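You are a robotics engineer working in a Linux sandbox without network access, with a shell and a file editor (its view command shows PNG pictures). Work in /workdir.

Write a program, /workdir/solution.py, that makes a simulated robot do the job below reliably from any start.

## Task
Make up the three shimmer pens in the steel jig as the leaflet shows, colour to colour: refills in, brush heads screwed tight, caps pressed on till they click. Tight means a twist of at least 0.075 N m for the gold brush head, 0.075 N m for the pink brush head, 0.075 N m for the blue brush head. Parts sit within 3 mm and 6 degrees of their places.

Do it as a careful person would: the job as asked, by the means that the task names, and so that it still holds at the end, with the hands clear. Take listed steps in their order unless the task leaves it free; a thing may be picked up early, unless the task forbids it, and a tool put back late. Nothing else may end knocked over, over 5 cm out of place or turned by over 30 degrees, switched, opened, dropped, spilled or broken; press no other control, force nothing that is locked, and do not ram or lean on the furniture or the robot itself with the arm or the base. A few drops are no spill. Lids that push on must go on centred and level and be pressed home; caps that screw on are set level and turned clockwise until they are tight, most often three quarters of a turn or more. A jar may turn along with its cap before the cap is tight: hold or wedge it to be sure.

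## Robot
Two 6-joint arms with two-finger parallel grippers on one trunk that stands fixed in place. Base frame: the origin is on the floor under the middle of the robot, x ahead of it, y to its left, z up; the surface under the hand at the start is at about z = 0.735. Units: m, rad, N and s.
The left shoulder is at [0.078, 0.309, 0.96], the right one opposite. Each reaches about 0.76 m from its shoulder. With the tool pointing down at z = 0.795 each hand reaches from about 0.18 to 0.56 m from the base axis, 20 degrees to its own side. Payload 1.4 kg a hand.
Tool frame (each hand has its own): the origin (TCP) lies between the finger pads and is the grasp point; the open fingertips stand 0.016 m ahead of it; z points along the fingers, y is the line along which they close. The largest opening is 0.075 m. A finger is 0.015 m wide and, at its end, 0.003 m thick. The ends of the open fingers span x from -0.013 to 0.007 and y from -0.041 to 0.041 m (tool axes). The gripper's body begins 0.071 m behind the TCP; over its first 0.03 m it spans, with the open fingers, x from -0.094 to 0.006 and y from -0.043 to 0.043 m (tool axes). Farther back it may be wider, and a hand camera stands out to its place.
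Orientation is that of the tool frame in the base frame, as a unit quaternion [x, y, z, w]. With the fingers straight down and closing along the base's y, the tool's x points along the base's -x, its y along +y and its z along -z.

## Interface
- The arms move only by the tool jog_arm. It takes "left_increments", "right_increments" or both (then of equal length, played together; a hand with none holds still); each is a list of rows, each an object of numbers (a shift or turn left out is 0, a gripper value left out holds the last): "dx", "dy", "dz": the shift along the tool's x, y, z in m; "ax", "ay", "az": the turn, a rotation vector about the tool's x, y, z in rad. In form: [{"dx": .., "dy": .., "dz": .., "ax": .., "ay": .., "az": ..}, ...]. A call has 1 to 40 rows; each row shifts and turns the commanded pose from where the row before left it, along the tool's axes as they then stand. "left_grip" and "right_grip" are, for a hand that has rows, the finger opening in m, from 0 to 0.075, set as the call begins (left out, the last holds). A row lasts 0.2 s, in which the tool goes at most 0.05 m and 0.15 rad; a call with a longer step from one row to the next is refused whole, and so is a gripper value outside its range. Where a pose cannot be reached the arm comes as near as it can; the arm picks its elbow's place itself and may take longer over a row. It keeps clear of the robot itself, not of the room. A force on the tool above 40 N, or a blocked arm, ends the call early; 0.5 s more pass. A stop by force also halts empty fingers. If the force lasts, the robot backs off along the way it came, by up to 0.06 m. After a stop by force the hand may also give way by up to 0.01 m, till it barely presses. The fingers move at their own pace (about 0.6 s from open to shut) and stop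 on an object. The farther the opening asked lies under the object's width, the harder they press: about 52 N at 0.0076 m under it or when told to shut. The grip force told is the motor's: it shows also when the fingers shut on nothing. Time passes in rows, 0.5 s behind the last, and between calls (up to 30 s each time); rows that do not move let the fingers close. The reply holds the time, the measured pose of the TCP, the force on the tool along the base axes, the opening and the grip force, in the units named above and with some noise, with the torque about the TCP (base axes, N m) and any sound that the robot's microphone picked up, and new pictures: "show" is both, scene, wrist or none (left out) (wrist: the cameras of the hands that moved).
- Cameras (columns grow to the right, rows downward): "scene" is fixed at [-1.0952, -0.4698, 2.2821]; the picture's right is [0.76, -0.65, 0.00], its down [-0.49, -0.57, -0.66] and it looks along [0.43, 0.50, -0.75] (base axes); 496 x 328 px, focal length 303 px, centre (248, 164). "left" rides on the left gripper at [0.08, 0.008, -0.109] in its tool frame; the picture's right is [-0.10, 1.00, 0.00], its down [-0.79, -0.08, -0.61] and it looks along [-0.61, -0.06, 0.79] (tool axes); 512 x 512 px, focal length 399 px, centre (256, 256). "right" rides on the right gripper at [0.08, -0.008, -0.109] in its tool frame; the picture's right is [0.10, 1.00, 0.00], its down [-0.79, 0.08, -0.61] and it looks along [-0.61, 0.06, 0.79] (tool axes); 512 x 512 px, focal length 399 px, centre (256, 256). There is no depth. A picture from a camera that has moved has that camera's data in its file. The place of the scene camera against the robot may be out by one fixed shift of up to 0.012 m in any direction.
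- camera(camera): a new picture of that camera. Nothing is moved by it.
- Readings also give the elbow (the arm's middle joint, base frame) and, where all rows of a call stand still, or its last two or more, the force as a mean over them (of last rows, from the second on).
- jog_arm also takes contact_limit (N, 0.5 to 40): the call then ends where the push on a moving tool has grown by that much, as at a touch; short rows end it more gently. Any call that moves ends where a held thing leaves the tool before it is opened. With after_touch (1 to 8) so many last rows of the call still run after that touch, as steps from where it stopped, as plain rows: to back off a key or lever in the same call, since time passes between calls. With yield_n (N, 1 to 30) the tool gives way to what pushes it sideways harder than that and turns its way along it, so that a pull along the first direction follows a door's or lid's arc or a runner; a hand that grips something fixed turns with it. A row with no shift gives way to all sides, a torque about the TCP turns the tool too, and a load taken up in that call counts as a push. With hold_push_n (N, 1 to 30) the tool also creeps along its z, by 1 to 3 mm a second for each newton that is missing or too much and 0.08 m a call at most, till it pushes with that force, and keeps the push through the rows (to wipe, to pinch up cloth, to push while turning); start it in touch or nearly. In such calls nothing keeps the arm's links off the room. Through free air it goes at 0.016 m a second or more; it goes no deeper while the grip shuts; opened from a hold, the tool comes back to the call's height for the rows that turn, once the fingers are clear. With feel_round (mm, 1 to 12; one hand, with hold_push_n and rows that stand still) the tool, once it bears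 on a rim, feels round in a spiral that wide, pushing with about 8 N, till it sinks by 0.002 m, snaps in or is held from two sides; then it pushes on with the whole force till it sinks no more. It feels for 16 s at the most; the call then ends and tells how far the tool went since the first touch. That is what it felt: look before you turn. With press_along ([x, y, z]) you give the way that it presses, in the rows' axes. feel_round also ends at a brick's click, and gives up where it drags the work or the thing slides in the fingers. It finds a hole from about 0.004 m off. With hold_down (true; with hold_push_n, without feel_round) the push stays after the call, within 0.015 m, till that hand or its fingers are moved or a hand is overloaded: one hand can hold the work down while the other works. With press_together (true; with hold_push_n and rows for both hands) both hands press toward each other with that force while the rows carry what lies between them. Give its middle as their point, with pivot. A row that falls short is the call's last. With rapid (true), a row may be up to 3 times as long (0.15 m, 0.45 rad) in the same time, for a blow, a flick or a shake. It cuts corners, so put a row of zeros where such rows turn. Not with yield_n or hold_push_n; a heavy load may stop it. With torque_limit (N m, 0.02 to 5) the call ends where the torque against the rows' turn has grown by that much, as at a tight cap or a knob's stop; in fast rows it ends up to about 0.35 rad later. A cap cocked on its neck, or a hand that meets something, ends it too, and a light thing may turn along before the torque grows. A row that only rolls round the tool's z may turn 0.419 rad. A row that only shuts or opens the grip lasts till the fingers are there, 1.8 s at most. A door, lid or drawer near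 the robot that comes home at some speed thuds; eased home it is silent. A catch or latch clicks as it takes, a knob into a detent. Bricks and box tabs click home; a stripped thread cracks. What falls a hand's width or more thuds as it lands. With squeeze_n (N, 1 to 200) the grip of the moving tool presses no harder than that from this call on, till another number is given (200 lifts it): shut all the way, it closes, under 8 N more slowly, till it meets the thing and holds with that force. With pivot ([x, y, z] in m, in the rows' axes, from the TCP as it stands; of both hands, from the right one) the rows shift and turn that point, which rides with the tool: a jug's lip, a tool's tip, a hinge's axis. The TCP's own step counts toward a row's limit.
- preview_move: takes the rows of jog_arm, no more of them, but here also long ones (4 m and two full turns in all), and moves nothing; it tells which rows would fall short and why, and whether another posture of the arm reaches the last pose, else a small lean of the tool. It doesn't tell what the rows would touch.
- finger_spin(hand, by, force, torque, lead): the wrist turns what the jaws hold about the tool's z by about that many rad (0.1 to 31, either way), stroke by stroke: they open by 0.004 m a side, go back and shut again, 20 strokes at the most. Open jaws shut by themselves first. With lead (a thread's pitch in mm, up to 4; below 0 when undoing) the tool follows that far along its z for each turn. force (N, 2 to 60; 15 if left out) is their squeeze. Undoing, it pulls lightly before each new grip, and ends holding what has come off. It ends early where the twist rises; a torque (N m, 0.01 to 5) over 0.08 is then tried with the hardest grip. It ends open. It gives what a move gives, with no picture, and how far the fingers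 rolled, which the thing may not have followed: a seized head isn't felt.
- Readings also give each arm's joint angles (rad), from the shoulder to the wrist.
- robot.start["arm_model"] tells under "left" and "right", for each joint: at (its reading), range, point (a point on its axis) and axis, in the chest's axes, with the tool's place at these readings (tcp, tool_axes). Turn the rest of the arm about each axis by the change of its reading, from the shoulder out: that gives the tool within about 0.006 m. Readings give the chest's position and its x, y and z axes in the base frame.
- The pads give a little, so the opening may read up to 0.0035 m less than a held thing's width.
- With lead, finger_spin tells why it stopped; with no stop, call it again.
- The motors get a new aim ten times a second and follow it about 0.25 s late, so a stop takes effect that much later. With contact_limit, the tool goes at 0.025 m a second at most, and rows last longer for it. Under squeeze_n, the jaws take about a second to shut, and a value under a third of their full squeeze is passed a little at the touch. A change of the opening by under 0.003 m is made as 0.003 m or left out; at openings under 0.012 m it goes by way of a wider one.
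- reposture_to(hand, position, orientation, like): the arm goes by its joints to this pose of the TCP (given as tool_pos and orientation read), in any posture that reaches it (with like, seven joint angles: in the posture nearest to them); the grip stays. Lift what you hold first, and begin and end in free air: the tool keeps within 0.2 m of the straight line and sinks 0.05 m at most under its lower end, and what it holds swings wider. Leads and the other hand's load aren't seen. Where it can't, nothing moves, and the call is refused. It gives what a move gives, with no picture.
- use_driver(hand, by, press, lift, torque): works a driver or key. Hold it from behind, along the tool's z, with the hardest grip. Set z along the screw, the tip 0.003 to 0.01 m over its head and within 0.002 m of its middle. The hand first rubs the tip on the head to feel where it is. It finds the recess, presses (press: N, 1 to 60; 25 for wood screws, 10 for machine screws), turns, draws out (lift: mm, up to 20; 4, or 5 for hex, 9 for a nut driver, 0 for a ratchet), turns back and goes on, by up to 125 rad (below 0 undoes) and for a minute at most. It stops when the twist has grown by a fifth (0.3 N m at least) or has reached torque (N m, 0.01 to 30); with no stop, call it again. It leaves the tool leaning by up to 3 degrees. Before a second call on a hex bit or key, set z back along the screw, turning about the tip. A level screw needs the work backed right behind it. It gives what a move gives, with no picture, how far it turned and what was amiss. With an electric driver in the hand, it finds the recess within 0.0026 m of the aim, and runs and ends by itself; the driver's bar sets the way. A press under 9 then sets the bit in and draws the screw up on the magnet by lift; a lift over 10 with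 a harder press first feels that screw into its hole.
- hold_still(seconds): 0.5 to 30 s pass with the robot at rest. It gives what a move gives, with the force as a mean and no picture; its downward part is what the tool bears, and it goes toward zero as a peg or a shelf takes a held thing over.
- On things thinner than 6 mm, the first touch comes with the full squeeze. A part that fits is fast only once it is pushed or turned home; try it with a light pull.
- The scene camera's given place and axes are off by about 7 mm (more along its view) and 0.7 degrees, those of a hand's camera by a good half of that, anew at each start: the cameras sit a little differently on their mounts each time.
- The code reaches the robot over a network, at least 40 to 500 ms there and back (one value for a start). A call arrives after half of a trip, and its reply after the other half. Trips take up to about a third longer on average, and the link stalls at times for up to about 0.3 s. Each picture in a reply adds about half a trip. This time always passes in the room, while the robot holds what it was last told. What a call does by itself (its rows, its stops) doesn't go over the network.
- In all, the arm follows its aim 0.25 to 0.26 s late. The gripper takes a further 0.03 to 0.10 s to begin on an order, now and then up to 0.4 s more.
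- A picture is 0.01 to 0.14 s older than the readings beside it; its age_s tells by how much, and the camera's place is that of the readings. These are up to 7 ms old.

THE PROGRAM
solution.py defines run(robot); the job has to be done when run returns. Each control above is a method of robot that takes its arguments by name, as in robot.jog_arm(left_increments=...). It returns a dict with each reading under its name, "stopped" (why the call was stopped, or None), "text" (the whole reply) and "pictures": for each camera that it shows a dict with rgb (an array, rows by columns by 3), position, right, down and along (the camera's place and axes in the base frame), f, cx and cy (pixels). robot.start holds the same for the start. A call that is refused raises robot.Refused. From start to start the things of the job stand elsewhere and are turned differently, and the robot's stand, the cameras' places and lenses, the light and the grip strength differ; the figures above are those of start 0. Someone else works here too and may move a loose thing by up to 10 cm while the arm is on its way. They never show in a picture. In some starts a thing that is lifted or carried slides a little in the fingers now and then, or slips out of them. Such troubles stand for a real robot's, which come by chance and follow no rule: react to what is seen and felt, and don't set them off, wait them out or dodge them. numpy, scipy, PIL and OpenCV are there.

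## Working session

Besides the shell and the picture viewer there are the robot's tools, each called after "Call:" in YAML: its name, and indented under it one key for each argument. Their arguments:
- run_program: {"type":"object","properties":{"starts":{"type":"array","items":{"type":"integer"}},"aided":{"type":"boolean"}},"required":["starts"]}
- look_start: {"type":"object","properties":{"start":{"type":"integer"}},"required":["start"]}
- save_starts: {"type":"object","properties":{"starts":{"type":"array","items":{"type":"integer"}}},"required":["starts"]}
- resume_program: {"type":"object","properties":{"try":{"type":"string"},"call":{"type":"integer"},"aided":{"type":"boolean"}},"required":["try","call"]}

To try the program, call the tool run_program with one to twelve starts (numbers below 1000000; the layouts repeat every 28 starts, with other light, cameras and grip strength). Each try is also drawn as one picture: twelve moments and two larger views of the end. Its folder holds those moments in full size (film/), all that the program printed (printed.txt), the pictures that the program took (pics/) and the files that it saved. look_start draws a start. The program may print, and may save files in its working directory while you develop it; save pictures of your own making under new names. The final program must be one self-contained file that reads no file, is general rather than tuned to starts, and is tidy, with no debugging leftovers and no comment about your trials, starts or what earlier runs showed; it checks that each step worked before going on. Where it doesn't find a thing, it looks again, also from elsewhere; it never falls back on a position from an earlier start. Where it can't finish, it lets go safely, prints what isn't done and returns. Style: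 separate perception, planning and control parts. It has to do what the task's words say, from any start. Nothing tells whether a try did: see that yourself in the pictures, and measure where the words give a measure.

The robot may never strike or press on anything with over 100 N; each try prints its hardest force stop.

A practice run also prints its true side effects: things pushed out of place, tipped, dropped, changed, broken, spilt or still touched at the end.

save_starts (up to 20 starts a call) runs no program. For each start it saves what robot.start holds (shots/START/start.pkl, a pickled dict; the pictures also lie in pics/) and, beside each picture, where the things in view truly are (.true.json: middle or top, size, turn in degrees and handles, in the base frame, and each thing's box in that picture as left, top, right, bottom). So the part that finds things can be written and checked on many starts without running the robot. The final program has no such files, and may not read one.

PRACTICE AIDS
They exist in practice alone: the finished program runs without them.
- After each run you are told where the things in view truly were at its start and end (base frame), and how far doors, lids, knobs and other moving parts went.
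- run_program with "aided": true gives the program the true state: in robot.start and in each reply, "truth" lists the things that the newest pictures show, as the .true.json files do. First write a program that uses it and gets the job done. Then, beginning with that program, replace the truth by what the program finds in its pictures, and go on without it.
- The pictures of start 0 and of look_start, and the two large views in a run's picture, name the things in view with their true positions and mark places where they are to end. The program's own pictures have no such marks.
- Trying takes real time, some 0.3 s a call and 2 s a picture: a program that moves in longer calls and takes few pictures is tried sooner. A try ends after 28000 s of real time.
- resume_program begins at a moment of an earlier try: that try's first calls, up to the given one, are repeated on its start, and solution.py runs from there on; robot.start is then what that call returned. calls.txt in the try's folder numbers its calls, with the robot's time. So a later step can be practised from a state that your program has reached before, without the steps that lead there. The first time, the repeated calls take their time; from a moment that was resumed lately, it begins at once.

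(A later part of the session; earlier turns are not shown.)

```bash
cd /workdir && cp -r dev/src dev/bak/src_038pre && cat dev/src/01_geometry.py dev/src/02_things.py dev/src/03_kinematics.py
```

```text
"""Make up three shimmer pens in the steel jig: barrels, refills, brush heads, caps.

The arms' own readings are too coarse for this work, so every hand picture is located on the
cutting mat's grid. The "world" frame below is that of the grid, laid as near to the base frame
as it goes. Poses are 4 x 4 matrices; a part's frame has its origin in the middle of its lower
end and its z along its axis. Units: m, rad, N, s.
"""
import functools
import itertools
from dataclasses import dataclass

import cv2
import numpy as np
from scipy.linalg import block_diag
from scipy.spatial import ConvexHull, cKDTree
from scipy.spatial.distance import cdist
from scipy.spatial.transform import Rotation


# ======================================================================================
# Geometry
# ======================================================================================

X, Y, Z = np.eye(3)
DEG = np.pi / 180


def unit(v):
    return v / (np.linalg.norm(v, axis=-1, keepdims=True) + 1e-12)


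def wrap(angle, period=2 * np.pi):
    return (angle + period / 2) % period - period / 2


def heading(angle):
    return np.array([np.cos(angle), np.sin(angle), 0.0])


def azimuth(v):
    return np.arctan2(v[1], v[0])


def rot(vector):
    return cv2.Rodrigues(np.asarray(vector, float))[0]


def rotvec(matrix):
    return Rotation.from_matrix(matrix).as_rotvec()


def pose(position=(0, 0, 0), rotation=np.eye(3)):
    T = np.eye(4)
    T[:3, :3], T[:3, 3] = rotation, position
    return T


def inv(T):
    return pose(-T[:3, :3].T @ T[:3, 3], T[:3, :3].T)


def apply(T, points):
    return np.asarray(points) @ T[:3, :3].T + T[:3, 3]


def from_twist(twist):
    return pose(twist[:3], rot(twist[3:]))


def to_twist(T):
    return np.r_[T[:3, 3], rotvec(T[:3, :3])]


def pose_gap(A, B):
    """The shift and the turn from pose A to pose B, in the axes that both are given in."""
    return np.r_[B[:3, 3] - A[:3, 3], rotvec(B[:3, :3] @ A[:3, :3].T)]


def shifted(T, shift):
    return pose(T[:3, 3] + shift, T[:3, :3])


def turned(T, vector, about):
    """T turned by a rotation vector about a point."""
    R = rot(vector)
    return pose(about + R @ (T[:3, 3] - about), R @ T[:3, :3])


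def swing(a, b):
    """The least rotation vector that turns direction a into direction b."""
    normal = np.cross(a, b)
    return unit(normal) * np.arctan2(np.linalg.norm(normal), a @ b)


def blend(A, B, share):
    turn = rotvec(A[:3, :3].T @ B[:3, :3])
    return pose(A[:3, 3] + share * (B[:3, 3] - A[:3, 3]), A[:3, :3] @ rot(share * turn))


def axis_pose(origin, axis):
    return pose(origin, rot(swing(Z, unit(axis))))


def tool_axes(bearing, lean):
    """Fingers closing level and leaning from straight down toward a bearing.

    A positive lean takes the hand camera under the fingers, a negative one over them.
    """
    return rot(bearing * Z) @ rot(-lean * Y) @ np.diag([-1.0, 1.0, -1.0])


class Piece:
    """A convex piece of a thing, with the paint that it shows."""

    def __init__(self, points, paint=None):
        self.points = np.asarray(points, float)
        self.paint = paint
        self.planes = np.unique(ConvexHull(self.points).equations.round(6), axis=0)

    def distance(self, points):
        """A lower bound of each point's distance, below zero inside."""
        return (points @ self.planes[:, :3].T + self.planes[:, 3]).max(axis=-1)

    def hides(self, eye, points, grow=0.0):
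        """Which points lie in or behind the piece, seen from an eye outside it."""
        start = self.planes[:, :3] @ eye + self.planes[:, 3] - grow
        rate = (points - eye) @ self.planes[:, :3].T
        share = -start / np.where(np.abs(rate) < 1e-12, 1e-12, rate)
        enter = np.where(rate < 0, share, 0.0).max(axis=1)
        leave = np.where(rate >= 0, share, 1.0).min(axis=1)
        return (enter < np.minimum(leave, 1.0)) & (start.max() > 0)


def distance_to(solids, points):
    """Each point's distance to the nearest of some solids, given as (piece, pose)."""
    distances = [piece.distance(apply(inv(where), points)) for piece, where in solids]
    return np.min(distances + [np.full(len(points), np.inf)], axis=0)


def box(xs, ys, zs, paint=None):
    return Piece([(x, y, z) for x in xs for y in ys for z in zs], paint)


def lathe(profile, paint=None, sides=32):
    """A piece turned about z from (height, radius) pairs."""
    angles = np.arange(sides) * 2 * np.pi / sides
    return Piece([r * heading(a) + z * Z for z, r in profile for a in angles], paint)
# ======================================================================================
# What the things and the hands look like
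# ======================================================================================

COLOURS = ("gold", "pink", "blue")
GRID_PITCH = 0.02
DESK_Z = 0.735
MAT_Z = 0.741
JIG_HEIGHT = 0.03
JIG_HALF = (0.032, 0.095)
SOCKET_PITCH = 0.06
SOCKET_DEPTH = 0.0225
TAG_CORNERS = np.array([(-0.0323, 0.0155, 0), (-0.0173, 0.0155, 0), (-0.0173, -0.0155, 0), (-0.0323, -0.0155, 0)])
SOCKET_CORNERS = np.array([0.0125 * heading(-k * 60 * DEG) for k in range(6)])


@dataclass(eq=False)
class Kind:
    """One kind of part. 'body' paint is the pen's own colour; the anchor is a height at which it is stout."""
    name: str
    length: float
    radius: float
    profile: list
    sides: int = 32
    anchor: float = None

    def __post_init__(self):
        self.anchor = self.anchor or self.length / 2
        self.pieces = [lathe(rings, paint, self.sides if i == 0 else 32)
                       for i, (paint, rings) in enumerate(self.profile)]
        self.heights = np.arange(0.001, self.length, 0.002)
        rings = np.array([ring for _, rings in self.profile for ring in rings])
        self.radii = np.interp(self.heights, rings[:, 0], rings[:, 1])
        ends = [rings[-1][0] for _, rings in self.profile]
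        self.paints = np.array([self.profile[i][0] for i in np.searchsorted(ends, self.heights)])


BARREL = Kind("barrel", 0.085, 0.009, [
    ("body", [(0.0, 0.0104), (0.077, 0.0104)]),
    ("body", [(0.077, 0.0073), (0.085, 0.0072)])], sides=6)
REFILL = Kind("refill", 0.085, 0.0048, [
    ("body", [(0.0, 0.0048), (0.073, 0.0048)]),
    ("white", [(0.073, 0.0048), (0.085, 0.0048)])])
HEAD = Kind("brush head", 0.0575, 0.011, [
    ("body", [(0.0, 0.0104), (0.002, 0.0109), (0.0205, 0.0109), (0.022, 0.0099)]),
    ("body", [(0.022, 0.0077), (0.030, 0.0077), (0.0345, 0.006), (0.038, 0.0038)]),
    ("metal", [(0.038, 0.0028), (0.043, 0.0028)]),
    ("white", [(0.043, 0.0027), (0.048, 0.003), (0.0575, 0.0004)])], anchor=0.013)
NOSE_DOWN = 16 * DEG
CAP = Kind("cap", 0.043, 0.0105, [
    ("body", [(0.0, 0.0105), (0.002, 0.0105)]),
    ("metal", [(0.002, 0.0107), (0.006, 0.0107)]),
    ("body", [(0.006, 0.0105), (0.041, 0.0105), (0.043, 0.009)])])


@dataclass
class Fitting:
    """How a kind of part joins a pen, in heights of its lower end over the socket's floor.

    It has to be lined up at each of the mouths, given with their tolerances; it may be let go from
    'release' down, comes to 'rest', and is at 'home' once screwed or pressed. Then the pen looks like 'pen'.
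    """
    mouths: tuple
    release: float
    rest: float
    home: float
    pen: Kind


def pen_kind(*layers):
    """A barrel's body with more pieces on it, each lot raised by so much."""
    profile = BARREL.profile[:1] + [(paint, [(z + height, r) for z, r in rings])
                                    for pieces, height in layers for paint, rings in pieces]
    return Kind("pen", profile[-1][1][-1][0], BARREL.radius, profile, sides=6)


FITTINGS = {
    BARREL: Fitting(((SOCKET_DEPTH, 0.0006),), 0.004, 0.0, 0.0, pen_kind((BARREL.profile[1:], 0.0))),
    REFILL: Fitting(((0.085, 0.0004),), 0.025, 0.012, 0.012,
                    pen_kind((BARREL.profile[1:], 0.0), (REFILL.profile[1:], 0.012))),
    HEAD: Fitting(((0.097, 0.0012), (0.085, 0.0005)), 0.0826, 0.081, 0.077, pen_kind((HEAD.profile, 0.077))),
    CAP: Fitting(((0.1345, 0.002), (0.111, 0.001)), 0.104, 0.1, 0.099,
                 pen_kind((HEAD.profile[:1], 0.077), (CAP.profile, 0.099)))}

JIG_BLOCK = box((-JIG_HALF[0], JIG_HALF[0]), (-JIG_HALF[1], JIG_HALF[1]), (-JIG_HEIGHT, 0.0))

# A rack's reach beyond the feet of its parts in x and y, and its height.
RACKS = {BARREL: (0.0185, 0.0205, 0.016), REFILL: (0.013, 0.015, 0.022)}
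BACKDROP = box((0.0, 0.3), (-1.0, 1.0), (0.0, 0.28))
TRUNK = box((-0.15, 0.155), (-0.42, 0.42), (0.7, 1.05))

OPEN = 0.075

# Hand, in the tool frame. A finger's y is measured outward from its pad.
FINGER_PIECES = [
    [(0.0065, y, z) for y, z in ((0, 0.016), (0.003, 0.016), (0, -0.014), (0.0076, -0.014))]
    + [(x, y, z) for x, z, t in ((-0.004, 0.016, 0.003), (-0.031, -0.014, 0.0076)) for y in (0, t)],
    [(x, y, z) for z, back, t in ((-0.014, -0.031, 0.0076), (-0.034, -0.05, 0.016))
     for x in (0.0065, back) for y in (0, t)],
    [(x, y, z) for z, back, t in ((-0.034, -0.05, 0.016), (-0.052, -0.094, 0.024),
                                  (-0.07, -0.094, 0.024))
     for x in (0.0065, back) for y in (0, t)]]
FINGERS = {sign: [Piece(np.array(points) * (1, sign, 1)) for points in FINGER_PIECES]
           for sign in (-1, 1)}
HAND_BODY = [box((-0.094, 0.0065), (-0.05, 0.05), (-0.095, -0.062)),
             box((-0.08, -0.01), (-0.033, 0.033), (-0.2, -0.095)),
             box((-0.01, 0.07), (-0.014, 0.014), (-0.128, -0.114)),
             box((0.062, 0.11), (-0.027, 0.027), (-0.14, -0.095))]
# Edges of a finger that its own camera sees against the background, each from end to end.
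FINGER_EDGES = np.array([
    [(0.00616, 0.02455, -0.05366), (0.00616, 0.00738, -0.01263)],
    [(0.00591, 0.00760, -0.01258), (0.00602, 0.00240, 0.01639)],
    [(0.00555, 0.00260, 0.01569), (0.00554, 0.00000, 0.01415)],
    [(-0.00341, 0.00004, 0.01629), (-0.01717, 0.00004, 0.00115)],
    [(-0.01716, 0.00001, 0.00115), (-0.04053, 0.00160, -0.02469)]])


def hand_solids(tool, opening):
    """The hand's convex pieces, each with its pose."""
    solids = [(piece, tool) for piece in HAND_BODY]
    for sign, pieces in FINGERS.items():
        solids += [(piece, tool @ pose(sign * opening / 2 * Y)) for piece in pieces]
    return solids


@dataclass(eq=False)
class Part:
    kind: Kind
    colour: str
    pose: np.ndarray = None

    def __str__(self):
        return f"{self.colour} {self.kind.name}"

    @property
    def axis(self):
        return self.pose[:3, 2]

    def at(self, height):
        return self.pose[:3, 3] + height * self.axis

    @property
    def middle(self):
        return self.at(self.kind.length / 2)

    @property
    def upright(self):
        return self.axis[2] > 0.8

    @property
    def bottom(self):
        """The height of its lowest point."""
        return (self.balls() @ (0, 0, 1, -1)).min()

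    def moved(self, by):
        return Part(self.kind, self.colour, by @ self.pose)

    def square_to(self, direction):
        """Turn the part about its axis, by the least angle that has a flat face this way."""
        spin = wrap(azimuth(direction @ self.pose[:3, :3]) - np.pi / 2, 2 * np.pi / self.kind.sides)
        self.pose = self.pose @ pose(rotation=rot(spin * Z))

    def solids(self):
        return [(piece, self.pose) for piece in self.kind.pieces]

    def rests(self):
        """How a part that is laid down so may come to rest: a head can sink on its nose."""
        if self.kind is not HEAD:
            return [self]
        edge = self.at(0.021) - HEAD.radius * Z
        return [self, Part(HEAD, self.colour, turned(self.pose, NOSE_DOWN * unit(np.cross(Z, self.axis)), edge))]

    def balls(self):
        """The part as a row of balls: x, y, z, radius."""
        heights, radii = self.kind.heights[1::2], self.kind.radii[1::2]
        inset = np.clip(heights, radii * 0.6, self.kind.length - radii * 0.6)
        return np.c_[self.pose[:3, 3] + inset[:, None] * self.axis, radii]


def racks_under(parts):
    """The solid of the rack in which some parts of one kind stand: a list of one or none."""
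    feet = np.array([part.at(0) for part in parts if part.upright])
    if not len(feet):
        return []
    x, y, height = RACKS[parts[0].kind]
    low, high = feet.min(axis=0), feet.max(axis=0)
    return [(box((low[0] - x, high[0] + x), (low[1] - y, high[1] + y), (MAT_Z, MAT_Z + height)), np.eye(4))]


@dataclass
class Jig:
    """Its frame lies in the middle of its top; each colour's socket is so far along its y."""
    pose: np.ndarray
    sockets: dict

    def socket(self, colour):
        """The frame of a socket's floor."""
        return self.pose @ pose(self.sockets[colour] * Y - SOCKET_DEPTH * Z)

    def solids(self):
        return [(JIG_BLOCK, self.pose)]


@dataclass
class Mat:
    """The cutting mat from corner to corner."""
    low: np.ndarray
    high: np.ndarray

    def floor(self, places, margin=0.0):
        """The height of the mat or the desk at these places."""
        xy = np.asarray(places)[..., :2]
        return np.where(((xy > self.low - margin) & (xy < self.high + margin)).all(axis=-1), MAT_Z, DESK_Z)
# ======================================================================================
# Arm models: as the motors read it, and as it truly stands
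# ======================================================================================

JOINTS = [0, 1, 3, 4, 5, 6]
STIFFNESS = np.array([80.0, 80.0, 80.0, 10.0, 10.0, 10.0])


class Chain:
    """An arm by its readings: a base yaw, three parallel pitch joints, a wrist yaw and a roll."""

    def __init__(self, model, chest):
        self.rest = np.array(model["at"])[JOINTS]
        self.limits = np.array(model["range"])[JOINTS]
        self.points = np.array(model["point"])[JOINTS] + chest
        self.axes = unit(np.array(model["axis"])[JOINTS])
        axes = Rotation.from_matrix(np.array(model["tool_axes"]).T).as_matrix()
        self.rest_tool = pose(np.array(model["tcp"]) + chest, axes)
        yaw, roll = self.axes[4:]
        self.wrist = self.points[5] + roll * ((self.points[4] - self.points[5]) @ roll)
        self.wrist_in_tool = apply(inv(self.rest_tool), self.wrist)
        self.outward = np.cross(self.axes[1], Z)
        self.upper = self._planar(self.points[2] - self.points[1])
        self.fore = self._planar(self.points[3] - self.points[2])
        self.yaw_terms = self.axes[1] @ roll, self.axes[1] @ np.cross(yaw, roll)

    def _planar(self, v):
        return complex(v[2], v @ self.outward)

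    def frames(self, q):
        """The tool's pose, and a point and the direction of each joint's axis."""
        R, t, points, axes = np.eye(3), np.zeros(3), [], []
        for point, axis, turn in zip(self.points, self.axes, q - self.rest):
            points.append(R @ point + t)
            axes.append(R @ axis)
            R = R @ rot(axis * turn)
            t = points[-1] - R @ point
        return pose(t, R) @ self.rest_tool, np.array(points), np.array(axes)

    def forward(self, q):
        return self.frames(q)[0]

    def jacobian(self, q, point=(0, 0, 0)):
        """Of a point given in the tool frame: three rows of shift, three of turn."""
        tool, points, axes = self.frames(q)
        return np.vstack([np.cross(axes, apply(tool, point) - points).T, axes.T])

    def inverse(self, tool):
        """The elbow-up joint angles for a tool pose, or None out of reach."""
        pitch_axis, yaw_axis, roll_axis = self.axes[1], self.axes[4], self.axes[5]
        wrist = apply(tool, self.wrist_in_tool) - self.points[0]
        base = wrap(azimuth(wrist) - azimuth(self.outward))
        back = rot(-base * Z)
        R = back @ tool[:3, :3] @ self.rest_tool[:3, :3].T
        v = R @ roll_axis
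        a, b = self.yaw_terms
        yaw = np.arcsin(np.clip(pitch_axis @ v / np.hypot(a, b) * np.sign(b), -1, 1)) - np.arctan(a / b)
        yawed = rot(yaw * yaw_axis)
        pitch = np.angle(self._planar(v) / self._planar(yawed @ roll_axis))
        pitched = rot(pitch * pitch_axis)
        w = yawed.T @ pitched.T @ R @ yaw_axis
        roll = np.arctan2(np.cross(yaw_axis, w) @ roll_axis, yaw_axis @ w)
        reach = self._planar(back @ wrist + self.points[0] - self.points[1]
                             - pitched @ (self.wrist - self.points[3]))
        cosine = (abs(reach) ** 2 - abs(self.upper) ** 2 - abs(self.fore) ** 2) / (
            2 * abs(self.upper) * abs(self.fore))
        if abs(cosine) >= 1:
            return None
        elbow = np.arccos(cosine) - np.angle(self.fore / self.upper)
        shoulder = np.angle(reach / (self.upper + self.fore * np.exp(1j * elbow)))
        q = self.rest + [base * self.axes[0][2], shoulder, elbow, pitch - shoulder - elbow, yaw, roll]
        q[[3, 5]] = wrap(q[[3, 5]])
        return q

    def room(self, q):
        """The least angle left to a joint's end, a stretched elbow or a wrist turned square."""
        bend = q[2] - self.rest[2] + np.angle(self.fore / self.upper)
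        ends = np.minimum(q - self.limits[:, 0], self.limits[:, 1] - q)
        return min(ends.min(), (bend - 0.2) / 2, ends[4] - 0.3)


class Calibration:
    """Where a tool truly is in the world for given joint readings, learnt from pictures.

    The unknowns: the pose of the arm's base, six joint offsets and the give of two wrist joints
    under the hand's weight.
    """
    SPREAD = np.r_[0.02, 0.02, 0.006, 0.012, 0.015, 0.02, 0.015, 0.015, 0.015, 0.06, 0.06, 0.06,
                   0.003, 0.003]
    USUAL = np.r_[np.zeros(12), 0.007, 0.007]
    BACKLASH = np.array([0.0025, 0.0, 0.0, 0.0028, 0.0034, 0.0022])
    NOISE = np.r_[[0.0006] * 3, [0.002] * 3]
    HAND_WEIGHT, HAND_MIDDLE = 12.0, np.array([-0.04, 0.0, -0.115])

    def __init__(self, chain):
        self.chain = chain
        self.values = self.USUAL.copy()
        self.covariance = np.diag(self.SPREAD ** 2)
        self.sightings = []
        self.last_miss = None

    def _terms(self, q, lead):
        """The joints' turn by backlash, with the aim leading them so far, and the weight's torque on them."""
        torque = -self.HAND_WEIGHT * self.chain.jacobian(q, self.HAND_MIDDLE)[2]
        return self.BACKLASH * np.tanh((torque - STIFFNESS * lead) / 0.2), torque

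    def _model(self, q, slack, torque):
        """The modelled tool pose and its derivatives by the unknowns."""
        true = q + slack + self.values[6:12]
        true[3:5] += self.values[12:] * torque[3:5]
        tool, points, axes = self.chain.frames(true)
        foot = self.chain.points[0]
        base = shifted(turned(np.eye(4), self.values[3:6], foot), self.values[:3])
        joints = np.vstack([np.cross(axes, tool[:3, 3] - points).T, axes.T])
        tilt = np.vstack([np.cross(np.eye(3), tool[:3, 3] - foot).T, np.eye(3)])
        return base @ tool, np.hstack([np.eye(6)[:, :3], tilt, joints, joints[:, 3:5] * torque[3:5]])

    def tool(self, q, lead=0.0):
        tool = self._model(q, *self._terms(q, lead))[0]
        if self.last_miss is None:
            return tool
        where, miss = self.last_miss
        return tool @ from_twist(miss * np.exp(-np.sum((q - where) ** 2) / 0.35 ** 2))

    def joints(self, tool, lead=0.0):
        """The joint readings at which the tool truly has this pose, or None."""
        q = self.chain.inverse(shifted(tool, -self.values[:3]))
        if q is None:
            q = self.chain.inverse(shifted(tool, -0.04 * unit((tool[:3, 3] - self.chain.points[0]) * (1, 1, 0))))
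        for _ in range(3):
            if q is None:
                break
            q = self.chain.inverse(tool @ inv(self.tool(q, lead)) @ self.chain.forward(q))
        return q

    def learn(self, q, lead, tool, doubt):
        """Take in that the tool was seen at this pose, give or take whole cells of the grid.

        Gives the pose in its likeliest cell, or None if it is too unsure or too far off.
        """
        terms = self._terms(q, lead)
        model, derivatives = self._model(q, *terms)
        noise = self.NOISE * np.hypot(1, doubt / 0.0003)
        scatter = derivatives @ self.covariance @ derivatives.T + np.diag(noise ** 2)
        miss = pose_gap(model, tool)
        likely = scatter[:2, 2:] @ np.linalg.solve(scatter[2:, 2:], miss[2:])
        cells = np.r_[likely + wrap(miss[:2] - likely, GRID_PITCH) - miss[:2], 0]
        tool, miss = shifted(tool, cells), miss + np.r_[cells, 0, 0, 0]
        if doubt > 0.001 or miss @ np.linalg.solve(scatter, miss) > 400:
            return None
        near = [s for s in self.sightings if np.abs(s[0] - q).max() < 0.08]
        if len(near) >= 2:
            self.sightings = [s for s in self.sightings if s is not near[0]]
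        self.sightings = self.sightings[-60:] + [(q.copy(), terms, tool, noise)]
        for _ in range(3 if len(self.sightings) < 6 else 1):
            self._refit()
        self.pin(q, lead, tool)
        return tool

    def pin(self, q, lead, tool):
        """Have the model give this very pose at these readings."""
        self.last_miss = q.copy(), to_twist(inv(self._model(q, *self._terms(q, lead))[0]) @ tool)

    def _refit(self):
        rows, misses = [np.diag(1 / self.SPREAD)], [(self.USUAL - self.values) / self.SPREAD]
        for q, terms, seen, noise in self.sightings:
            model, derivatives = self._model(q, *terms)
            miss = pose_gap(model, seen) / noise
            trust = 1 / np.sqrt(1 + miss @ miss / 30) if len(self.sightings) >= 6 else 1.0
            rows.append(trust * derivatives / noise[:, None])
            misses.append(trust * miss)
        rows = np.vstack(rows)
        self.covariance = np.linalg.inv(rows.T @ rows)
        self.values += self.covariance @ rows.T @ np.concatenate(misses)

    def move_world(self, shift):
        """Count the grid's cells from another crossing."""
        self.values[:3] += shift
        self.sightings = [(q, terms, shifted(tool, shift), noise) for q, terms, tool, noise in self.sightings]
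```

```bash
cd /workdir && cat dev/src/05_planning.py
```

```text
# ======================================================================================
# Planning
# ======================================================================================

def along_edges(piece, spacing):
    """Points spaced along the edges of a piece with few corners."""
    on_plane = np.abs(piece.points @ piece.planes[:, :3].T + piece.planes[:, 3]) < 1e-5
    points = []
    for i, j in itertools.combinations(range(len(piece.points)), 2):
        if (on_plane[i] & on_plane[j]).sum() >= 2:
            a, b = piece.points[[i, j]]
            points.append(np.linspace(a, b, int(np.linalg.norm(b - a) / spacing) + 2))
    return np.unique(np.vstack(points).round(5), axis=0)


BODY_POINTS = np.vstack([along_edges(piece, 0.015) for piece in HAND_BODY])
FINGER_POINTS = np.vstack([along_edges(piece, 0.008) for piece in FINGERS[1]])


def hand_points(opening):
    finger = FINGER_POINTS + opening / 2 * Y
    return np.vstack([BODY_POINTS, finger, finger * (1, -1, 1)])


def arm_balls(arm, q):
    """An arm's forearm and wrist as a row of balls."""
    tool, joints, _ = arm.chain.frames(q)
    joints = apply(arm.calibration.tool(q) @ inv(tool), joints)
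    middles = np.vstack([np.linspace(joints[2], joints[3], 6), joints[4], joints[5]])
    return np.c_[middles, [0.045] * 6 + [0.05, 0.045]]


class Space:
    """What an arm has to keep clear of; others are (arm, joint readings, opening), and parts
    that lie loose may 'give' way so far."""
    ARM_MARGIN = 0.022

    def __init__(self, mat, parts, solids, others=(), give=0.0):
        self.mat, self.solids = mat, solids
        balls = [np.zeros((0, 4))] + [part.balls() - (0, 0, 0, 0.0 if part.upright else give) for part in parts]
        for arm, q, opening in others:
            points = apply(arm.calibration.tool(q), hand_points(opening)[::2])
            balls.append(np.vstack([np.c_[points, np.zeros(len(points))], arm_balls(arm, q)])
                         + (0, 0, 0, self.ARM_MARGIN))
        self.balls = np.vstack(balls)

    def hand_gap(self, tool, opening):
        """The least distance between a hand and anything; its fingertips may come near the floor."""
        own = hand_points(opening)
        points = apply(tool, own)
        gaps = [(points[:, 2] - self.mat.floor(points, 0.003) + 0.008 * ramp(own[:, 2], -0.03, 0.0)).min()]
        gaps.append(distance_to(self.solids, points).min())
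        local = apply(inv(tool), self.balls[:, :3])
        near = np.linalg.norm(local + 0.08 * Z, axis=1) < 0.25
        if near.any():
            gaps += [(piece.distance(local[near] - where[:3, 3]) - self.balls[near, 3]).min()
                     for piece, where in hand_solids(np.eye(4), opening)]
        return min(gaps)

    def balls_gap(self, balls, floor=True):
        middles, radii = balls[:, :3], balls[:, 3]
        gaps = [(middles[:, 2] - radii - self.mat.floor(middles, 0.01)).min() if floor else 1.0]
        gaps.append((distance_to(self.solids, middles) - radii).min())
        if len(self.balls):
            gaps.append((cdist(middles, self.balls[:, :3]) - radii[:, None] - self.balls[:, 3]).min())
        return min(gaps)

    def gap(self, arm, q, opening, load=None):
        """The same for a whole arm with its load, a part placed in the tool frame."""
        tool, balls = arm.calibration.tool(q), arm_balls(arm, q)
        if load:
            balls = np.vstack([balls, load.moved(tool).balls()])
        return min(self.hand_gap(tool, opening), self.balls_gap(balls))


def reach(arm, tool, room=0.04):
    """Joint readings for a tool pose with some room left to move, or None."""
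    if np.linalg.norm(apply(tool, arm.chain.wrist_in_tool) - arm.chain.points[1]) > 0.6:
        return None
    q = arm.calibration.joints(tool)
    return q if q is not None and arm.chain.room(q) > room else None


def line(arm, start, end, step):
    """Joint readings along a straight way of the tool, or None."""
    gap = pose_gap(start, end)
    count = int((np.linalg.norm(gap[:3]) + 0.15 * np.linalg.norm(gap[3:])) / step) + 1
    path = [reach(arm, blend(start, end, (k + 1) / count), 0.0) for k in range(count)]
    return None if any(q is None for q in path) else path


def route(arm, start, goal, space, opening, load=None):
    """The shortest of some ways through the joints' space that keeps clear, or None."""
    def between(a, b):
        return np.linspace(a, b, int(np.abs(b - a).max() / 0.04) + 2)[1:]

    def risen(q):
        tool = arm.calibration.tool(q)
        inward = unit((arm.chain.points[0] - tool[:3, 3]) * (1, 1, 0))
        shifts = [0.04 * Z, -0.05 * tool[:3, 2], 0.09 * Z + 0.02 * inward, 0.14 * Z + 0.07 * inward]
        found = [reach(arm, shifted(tool, shift), 0.0) for shift in shifts]
        return [[q]] + [[q, above] for above in found if above is not None]

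    @functools.cache
    def least_gap(a, b):
        return min(space.gap(arm, q, opening, load) for q in between(np.array(a), np.array(b)))

    high = np.r_[(start[0] + goal[0]) / 2, 0.1, 1.5, 1.0, arm.chain.rest[4], 0.0]
    ends = [min(0.02, space.gap(arm, q, opening, load)) for q in (start, goal)]
    ways = [(first, middle, last[::-1]) for first in risen(start) for last in risen(goal) for middle in ([], [high])]
    ways.sort(key=lambda way: np.abs(np.diff(sum(way, []), axis=0)).max(axis=1).sum())
    for wanted in (0.016, 0.008):
        for first, middle, last in ways:
            stops = first + middle + last
            needs = np.full(len(stops) - 1, wanted)
            needs[0] = min(needs[0], ends[0] - 0.001) if len(first) > 1 or len(stops) == 2 else wanted
            needs[-1] = min(needs[-1], ends[1] - 0.001) if len(last) > 1 or len(stops) == 2 else needs[-1]
            if all(least_gap(tuple(a), tuple(b)) >= need for a, b, need in zip(stops, stops[1:], needs)):
                return stops[1:]
    return None


def fewest_turns(effect, gap, scatter, within):
    """Joint turns that close a gap, by as few joints as pays: each one that moves adds its scatter."""
    levers = np.linalg.norm(effect, axis=0)

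    def trial(joints):
        turns = np.zeros(6)
        turns[joints] = np.linalg.lstsq(effect[:, joints], gap, rcond=None)[0]
        left = np.linalg.norm(gap - effect @ turns)
        return np.hypot(left, np.linalg.norm((levers * (scatter + 0.35 * np.abs(turns)))[joints])), left, joints, turns

    cost, left, joints, turns = np.inf, np.inf, [], None
    while len(joints) < 6 and left > within:
        more = min((trial(joints + [joint]) for joint in range(6) if joint not in joints), key=lambda t: t[0])
        if more[0] > cost:
            break
        cost, left, joints, turns = more
    return turns


# ---- views ----

def viewing_pose(arm, target, bearing, slope, distance, row):
    """The tool pose whose camera looks along a bearing, so steeply down, and has the target so far
    above its picture's middle (an angle)."""
    axes = tool_axes(bearing, 52 * DEG + row - slope) @ arm.mount[:3, :3]
    return pose(target - distance * (axes @ rot(row * X) @ Z), axes) @ inv(arm.mount)


def hidden_share(eye, balls, hiding):
    """How much of the two sides of an upright row of balls lies behind some solids."""
    side = unit(np.cross(Z, balls[:, :3] - eye)) * balls[:, 3:]
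    points = np.vstack([balls[:, :3] + side, balls[:, :3] - side])
    hidden = np.zeros(len(points), bool)
    for piece, where in hiding:
        hidden |= piece.hides(apply(inv(where), eye), apply(inv(where), points), 0.001)
    return hidden.mean()


def plan_view(arm, balls, space, bearings, slope, distance, hiding=()):
    """Joint readings, with a clear way to them, from which the camera best sees a row of balls; or None.

    'bearings' pairs each way of looking with what it costs, reckoned in degrees off the wish.
    """
    choices = [(cost + abs(tip) + 70 * scale + abs(row - 15), bearing, slope + tip * DEG, distance * scale, row * DEG)
               for (bearing, cost), tip, scale, row
               in itertools.product(bearings, (0, -10, 10, -18, 20), (1.0, 1.12, 1.25, 1.4, 1.6), (15, 22, 8))]
    best = np.inf, None
    for cost, *choice in sorted(choices):
        if cost >= best[0]:
            break
        tool = viewing_pose(arm, balls[:, :3].mean(axis=0), *choice)
        q = reach(arm, tool)
        if q is not None and space.gap(arm, q, OPEN) > 0.016:
            cost += 200 * hidden_share((tool @ arm.mount)[:3, 3], balls, hiding)
            if cost < best[0] - 3 and route(arm, arm.q, q, space, OPEN):
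                best = cost, q
    return best[1]


def about(bearing):
    return [(bearing + turn * DEG, abs(turn)) for turn in (0, 15, -15, 30, -30, 50, -50)]


def across(bearing):
    """Ways of looking that cross a first one."""
    return [(bearing + turn * DEG, abs(abs(turn) - 90) ** 2 / 60) for turn in range(-150, 151, 12) if abs(turn) >= 30]


# ---- grips ----

@dataclass
class Style:
    """How a kind of part is held: so high up it, so far ahead of the TCP at least, coming in so wide open."""
    height: float
    depth: float
    opening: float


STYLES = {BARREL: Style(0.066, 0.002, 0.036), REFILL: Style(0.070, 0.009, 0.026),
          HEAD: Style(0.012, 0.008, 0.04), CAP: Style(0.024, 0.006, 0.04)}
APPROACH = 0.035
OVERHEAD = 0.018
ROOMY, TIGHT = 0.018, 0.009


@dataclass
class Hold:
    """A way to take a part: the tool's pose, and the part as it will then sit in the tool frame."""
    tool: np.ndarray
    opening: float
    load: Part
    cost: float = 0.0

    @property
    def lean(self):
        """The tool's lean once the part is held upright."""
        return np.arctan2(-self.load.axis[0], -self.load.axis[2])

    @property
    def lift(self):
        return 0.04 if self.load.moved(self.tool).upright else 0.025


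def grasp_pose(point, bearing, lean, depth):
    return pose(point, tool_axes(bearing, lean)) @ pose(-depth * Z)


def grip_height(kind, lean):
    """How high up a part to take it, so that with the hand leaning so its camera shows what is under it."""
    return min(STYLES[kind].height, 0.0655 / (np.sin(lean) + 0.123 * np.cos(lean)) - 0.012)


def release_height(load):
    """From how high over the socket's floor a held part may be let go: fingers do not fit into a barrel."""
    lowest = BARREL.length + 0.02 - (STYLES[REFILL].depth * Z - load.at(0)) @ load.axis
    return max(FITTINGS[load.kind].release, lowest if load.kind is REFILL else 0.0)


def spins(kind):
    return np.arange(0, 360, 60 if kind is BARREL else 10) * DEG


def holds(part, mat, spare, rough=False):
    """The ways to take a part, the fingers coming in with so much to spare if it lies.

    Rough ones, askew or by its ends, only serve to lay it elsewhere.
    """
    style = STYLES[part.kind]
    if abs(part.axis[2]) > 0.8:
        for bearing, lean in itertools.product(azimuth(part.pose[:3, 0]) + spins(part.kind), range(10, 66, 5)):
            point = part.at(grip_height(part.kind, lean * DEG)) if part.axis[2] > 0 else part.middle
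            tool = grasp_pose(point, bearing, lean * DEG, style.depth)
            load = part.moved(inv(tool))
            load.pose = turned(load.pose, swing(load.axis, load.axis * (1, 0, 1)), style.depth * Z)
            yield Hold(tool, style.opening, load, lean * DEG)
        return
    heights, turns, skews, leans = [grip_height(part.kind, 65 * DEG)], (0,), (0,), range(-36, 9, 4)
    if rough:
        heights = {HEAD: [0.012], CAP: [CAP.length / 2]}.get(part.kind, [0.04, 0.015, 0.068])
        turns = (0, 90, 180, 270) if part.kind is CAP else (0, 180)
        skews, leans = range(-60, 61, 12), range(-36, 53, 4)
    for height, turn, skew, lean in itertools.product(heights, turns, np.array(skews) * DEG, np.array(leans) * DEG):
        width = part.kind.length if turn % 180 else 2 * part.kind.radius
        opening = (width + 0.014 * abs(np.sin(skew))) / np.cos(skew) + spare
        point, bearing = part.at(height), azimuth(part.axis) + turn * DEG
        tips = apply(grasp_pose(point, bearing + skew, lean, 0), hand_points(opening)[len(BODY_POINTS):])
        lack = 0.28 * part.kind.radius - (tips[:, 2] - mat.floor(tips, 0.002)).min()
        depth = max(style.depth, lack / np.cos(lean))
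        if depth < 0.0148 and opening < OPEN + 0.003:
            load = part.moved(inv(grasp_pose(point, bearing, lean, depth)))
            cost = 5 * abs(skew) + 0.5 * bool(turn % 180) + rough * abs(lean - 10 * DEG) + 20 * abs(height - heights[0])
            yield Hold(grasp_pose(point, bearing + skew, lean, depth), min(opening, OPEN), load, cost)


def strain(arm, space, tools, opening):
    """From 0 up: how near these tool poses take the arm to things and the joints to their ends."""
    readings = []
    for tool in tools:
        readings.append(reach(arm, tool, 0.05))
        if readings[-1] is None:
            return np.inf
    gap = min(space.hand_gap(tool, opening) for tool in tools)
    if gap >= 0.005:
        gap = min([gap] + [space.balls_gap(arm_balls(arm, q)) - 0.006 for q in readings])
    if gap < 0.005:
        return np.inf
    room = min(arm.chain.room(q) for q in readings)
    yaw = abs(readings[0][4] - arm.chain.rest[4])
    return 120 * max(0.014 - gap, 0) + 6 * max(0.22 - room, 0) + 0.5 * yaw


def taking_strain(arm, space, hold):
    tools = [hold.tool, hold.tool @ pose(-APPROACH * Z), shifted(hold.tool, hold.lift * Z)]
    return hold.cost + strain(arm, space, tools, hold.opening)


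def plan_placing(arm, space, load, socket):
    """The least strain of joining a held part to the pen in a socket, and the part's axes for it."""
    fitting, options = FITTINGS[load.kind], []
    lowest = max(fitting.rest, release_height(load) - 0.008)
    for spin in spins(load.kind):
        tool = socket @ pose(lowest * Z, rot(spin * Z)) @ inv(load.pose)
        if tool[:3, 2] @ unit((socket[:3, 3] - arm.chain.points[0]) * (1, 1, 0)) > -0.05:
            above = shifted(tool, (fitting.mouths[0][0] + OVERHEAD - lowest) * Z)
            options.append((strain(arm, space, [tool, above, tool @ pose(-APPROACH * Z)], STYLES[load.kind].opening),
                            socket[:3, :3] @ rot(spin * Z)))
    return min(options, key=lambda option: option[0], default=(np.inf, None))


class Fetching:
    """Plans how one arm gets a part in a grip that can seat it."""

    def __init__(self, arm, part, socket, space, pen_space, spare):
        self.arm, self.part, self.socket, self.spare = arm, part, socket, spare
        self.space, self.pen_space = space, pen_space
        self.placing = {}

    def direct(self, part):
        """The least strain of taking and seating a part that is so placed, and the hold for it."""
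        best = np.inf, None
        for hold in holds(part, self.space.mat, self.spare):
            if 8 * DEG < hold.lean < 79 * DEG:
                key = round(hold.lean / (2 * DEG))
                taking = taking_strain(self.arm, self.space, hold) if self.placing.get(key, 0) < np.inf else np.inf
                if taking < best[0]:
                    if key not in self.placing:
                        self.placing[key] = (plan_placing(self.arm, self.pen_space, hold.load, self.socket)[0]
                                             + 2.5 * max(hold.lean - 60 * DEG, 0))
                    best = min(best, (taking + self.placing[key], hold), key=lambda option: option[0])
        return best

    def relay(self):
        """A hold, and a tool pose that lays the part where it can be taken directly; or None."""
        options = [(taking_strain(self.arm, self.space, hold), hold)
                   for hold in holds(self.part, self.space.mat, self.spare, rough=True)]
        options = [(cost, hold) for cost, hold in options
                   if cost < np.inf and self.space.balls_gap(hold.load.moved(hold.tool).balls(), False) > -0.004]
        for _, hold in sorted(options, key=lambda option: option[0])[:40:5]:
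            tool = self.laying(hold.load, hold.opening)
            if tool is not None:
                return hold, tool
        return None

    def laying(self, load, opening, anyhow=False):
        """The tool pose that best lays a held part on the mat for taking it directly, or else 'anyhow'; or None."""
        mat, foot = self.space.mat, self.arm.chain.points[0]
        places = np.array(list(itertools.product(*map(np.arange, mat.low + 0.022, mat.high - 0.03, (0.02, 0.02)))))
        places = np.c_[places, np.full(len(places), MAT_Z + load.kind.radius)]
        spare = np.array([self.space.balls_gap(np.r_[place, 0.0][None], False) for place in places])
        distance = np.linalg.norm((places - foot)[:, :2], axis=1)
        order = np.argsort(distance + 0.1 * np.linalg.norm(places - self.part.middle, axis=1) - np.minimum(spare, 0.07))
        lean = 20 * DEG if abs(load.axis[1]) > 0.7 else -wrap(np.arctan2(load.axis[2], load.axis[0]) + 0.2, np.pi) + 0.2
        found, others = [], []
        for place in [places[i] for i in order if spare[i] > 0.03 and distance[i] < 0.48][:40]:
            for turn in range(-100, 101, 25):
                tool = pose(rotation=tool_axes(azimuth(place - foot) + turn * DEG, np.clip(lean, -32 * DEG, 52 * DEG)))
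                tool = shifted(tool, place - apply(tool, load.middle))
                lowest = min(load.moved(tool).bottom, apply(tool, hand_points(opening))[:, 2].min() - 0.001)
                tool = shifted(tool, (MAT_Z + 0.0005 - lowest) * Z)
                laid = load.moved(tool)
                if self.space.balls_gap(laid.balls(), False) > 0.018 and mat.floor(laid.balls(), -0.014).min() == MAT_Z:
                    cost = strain(self.arm, self.space, [tool, tool @ pose(-APPROACH * Z)], opening)
                    others += [(cost, tool)] if anyhow and cost < np.inf else []
                    for rest in laid.rests():
                        cost += self.direct(rest)[0] if cost < np.inf else 0
                    found += [(cost, tool)] if cost < np.inf else []
            if len(found) >= 6:
                break
        return min(found or others, key=lambda option: option[0], default=(None, None))[1]


# ---- working on a part that sits on its pen ----

@dataclass
class Working:
    """Fingers round an upright part, leaning so far, coming from a first bearing and turning to a last."""
    lean: float
    first: float
    last: float
    DEPTH = 0.007
    OPENING = 0.035

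    def tool(self, point, share=0.0):
        return grasp_pose(point, self.first + share * (self.last - self.first), self.lean, self.DEPTH)


def plan_strokes(arm, space, point):
    """The cost and the way of the longest easy clockwise stroke about an upright axis."""
    bearings = azimuth(point - arm.chain.points[0]) + np.arange(60, -61, -7.5) * DEG
    best = np.inf, None
    for lean in np.arange(22, 55, 4) * DEG:
        tools = [grasp_pose(point, bearing, lean, Working.DEPTH) for bearing in bearings]
        easy = [strain(arm, space, [tool, tool @ pose(-APPROACH * Z)], Working.OPENING) < 1.6 for tool in tools]
        for good, run in itertools.groupby(range(len(easy)), easy.__getitem__):
            first, *_, last = 2 * list(run)
            sweep = bearings[first] - bearings[last]
            if good and sweep > 25 * DEG and 1.5 * lean - sweep < best[0]:
                best = 1.5 * lean - sweep, Working(lean, bearings[first], bearings[last])
    return best


def plan_press(arm, space, point):
    """The cost and the way of a push straight down; the less the hand leans, the less its wrist gives."""
    best = np.inf, None
    for lean, turn in itertools.product(np.arange(12, 45, 3) * DEG, (0, 15, -15, 30, -30)):
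        bearing = azimuth(point - arm.chain.points[0]) + turn * DEG
        tool = grasp_pose(point, bearing, lean, Working.DEPTH)
        cost = 6 * lean + strain(arm, space, [tool, tool @ pose(-APPROACH * Z)], Working.OPENING)
        if cost < best[0]:
            best = cost, Working(lean, bearing, bearing)
    return best
```

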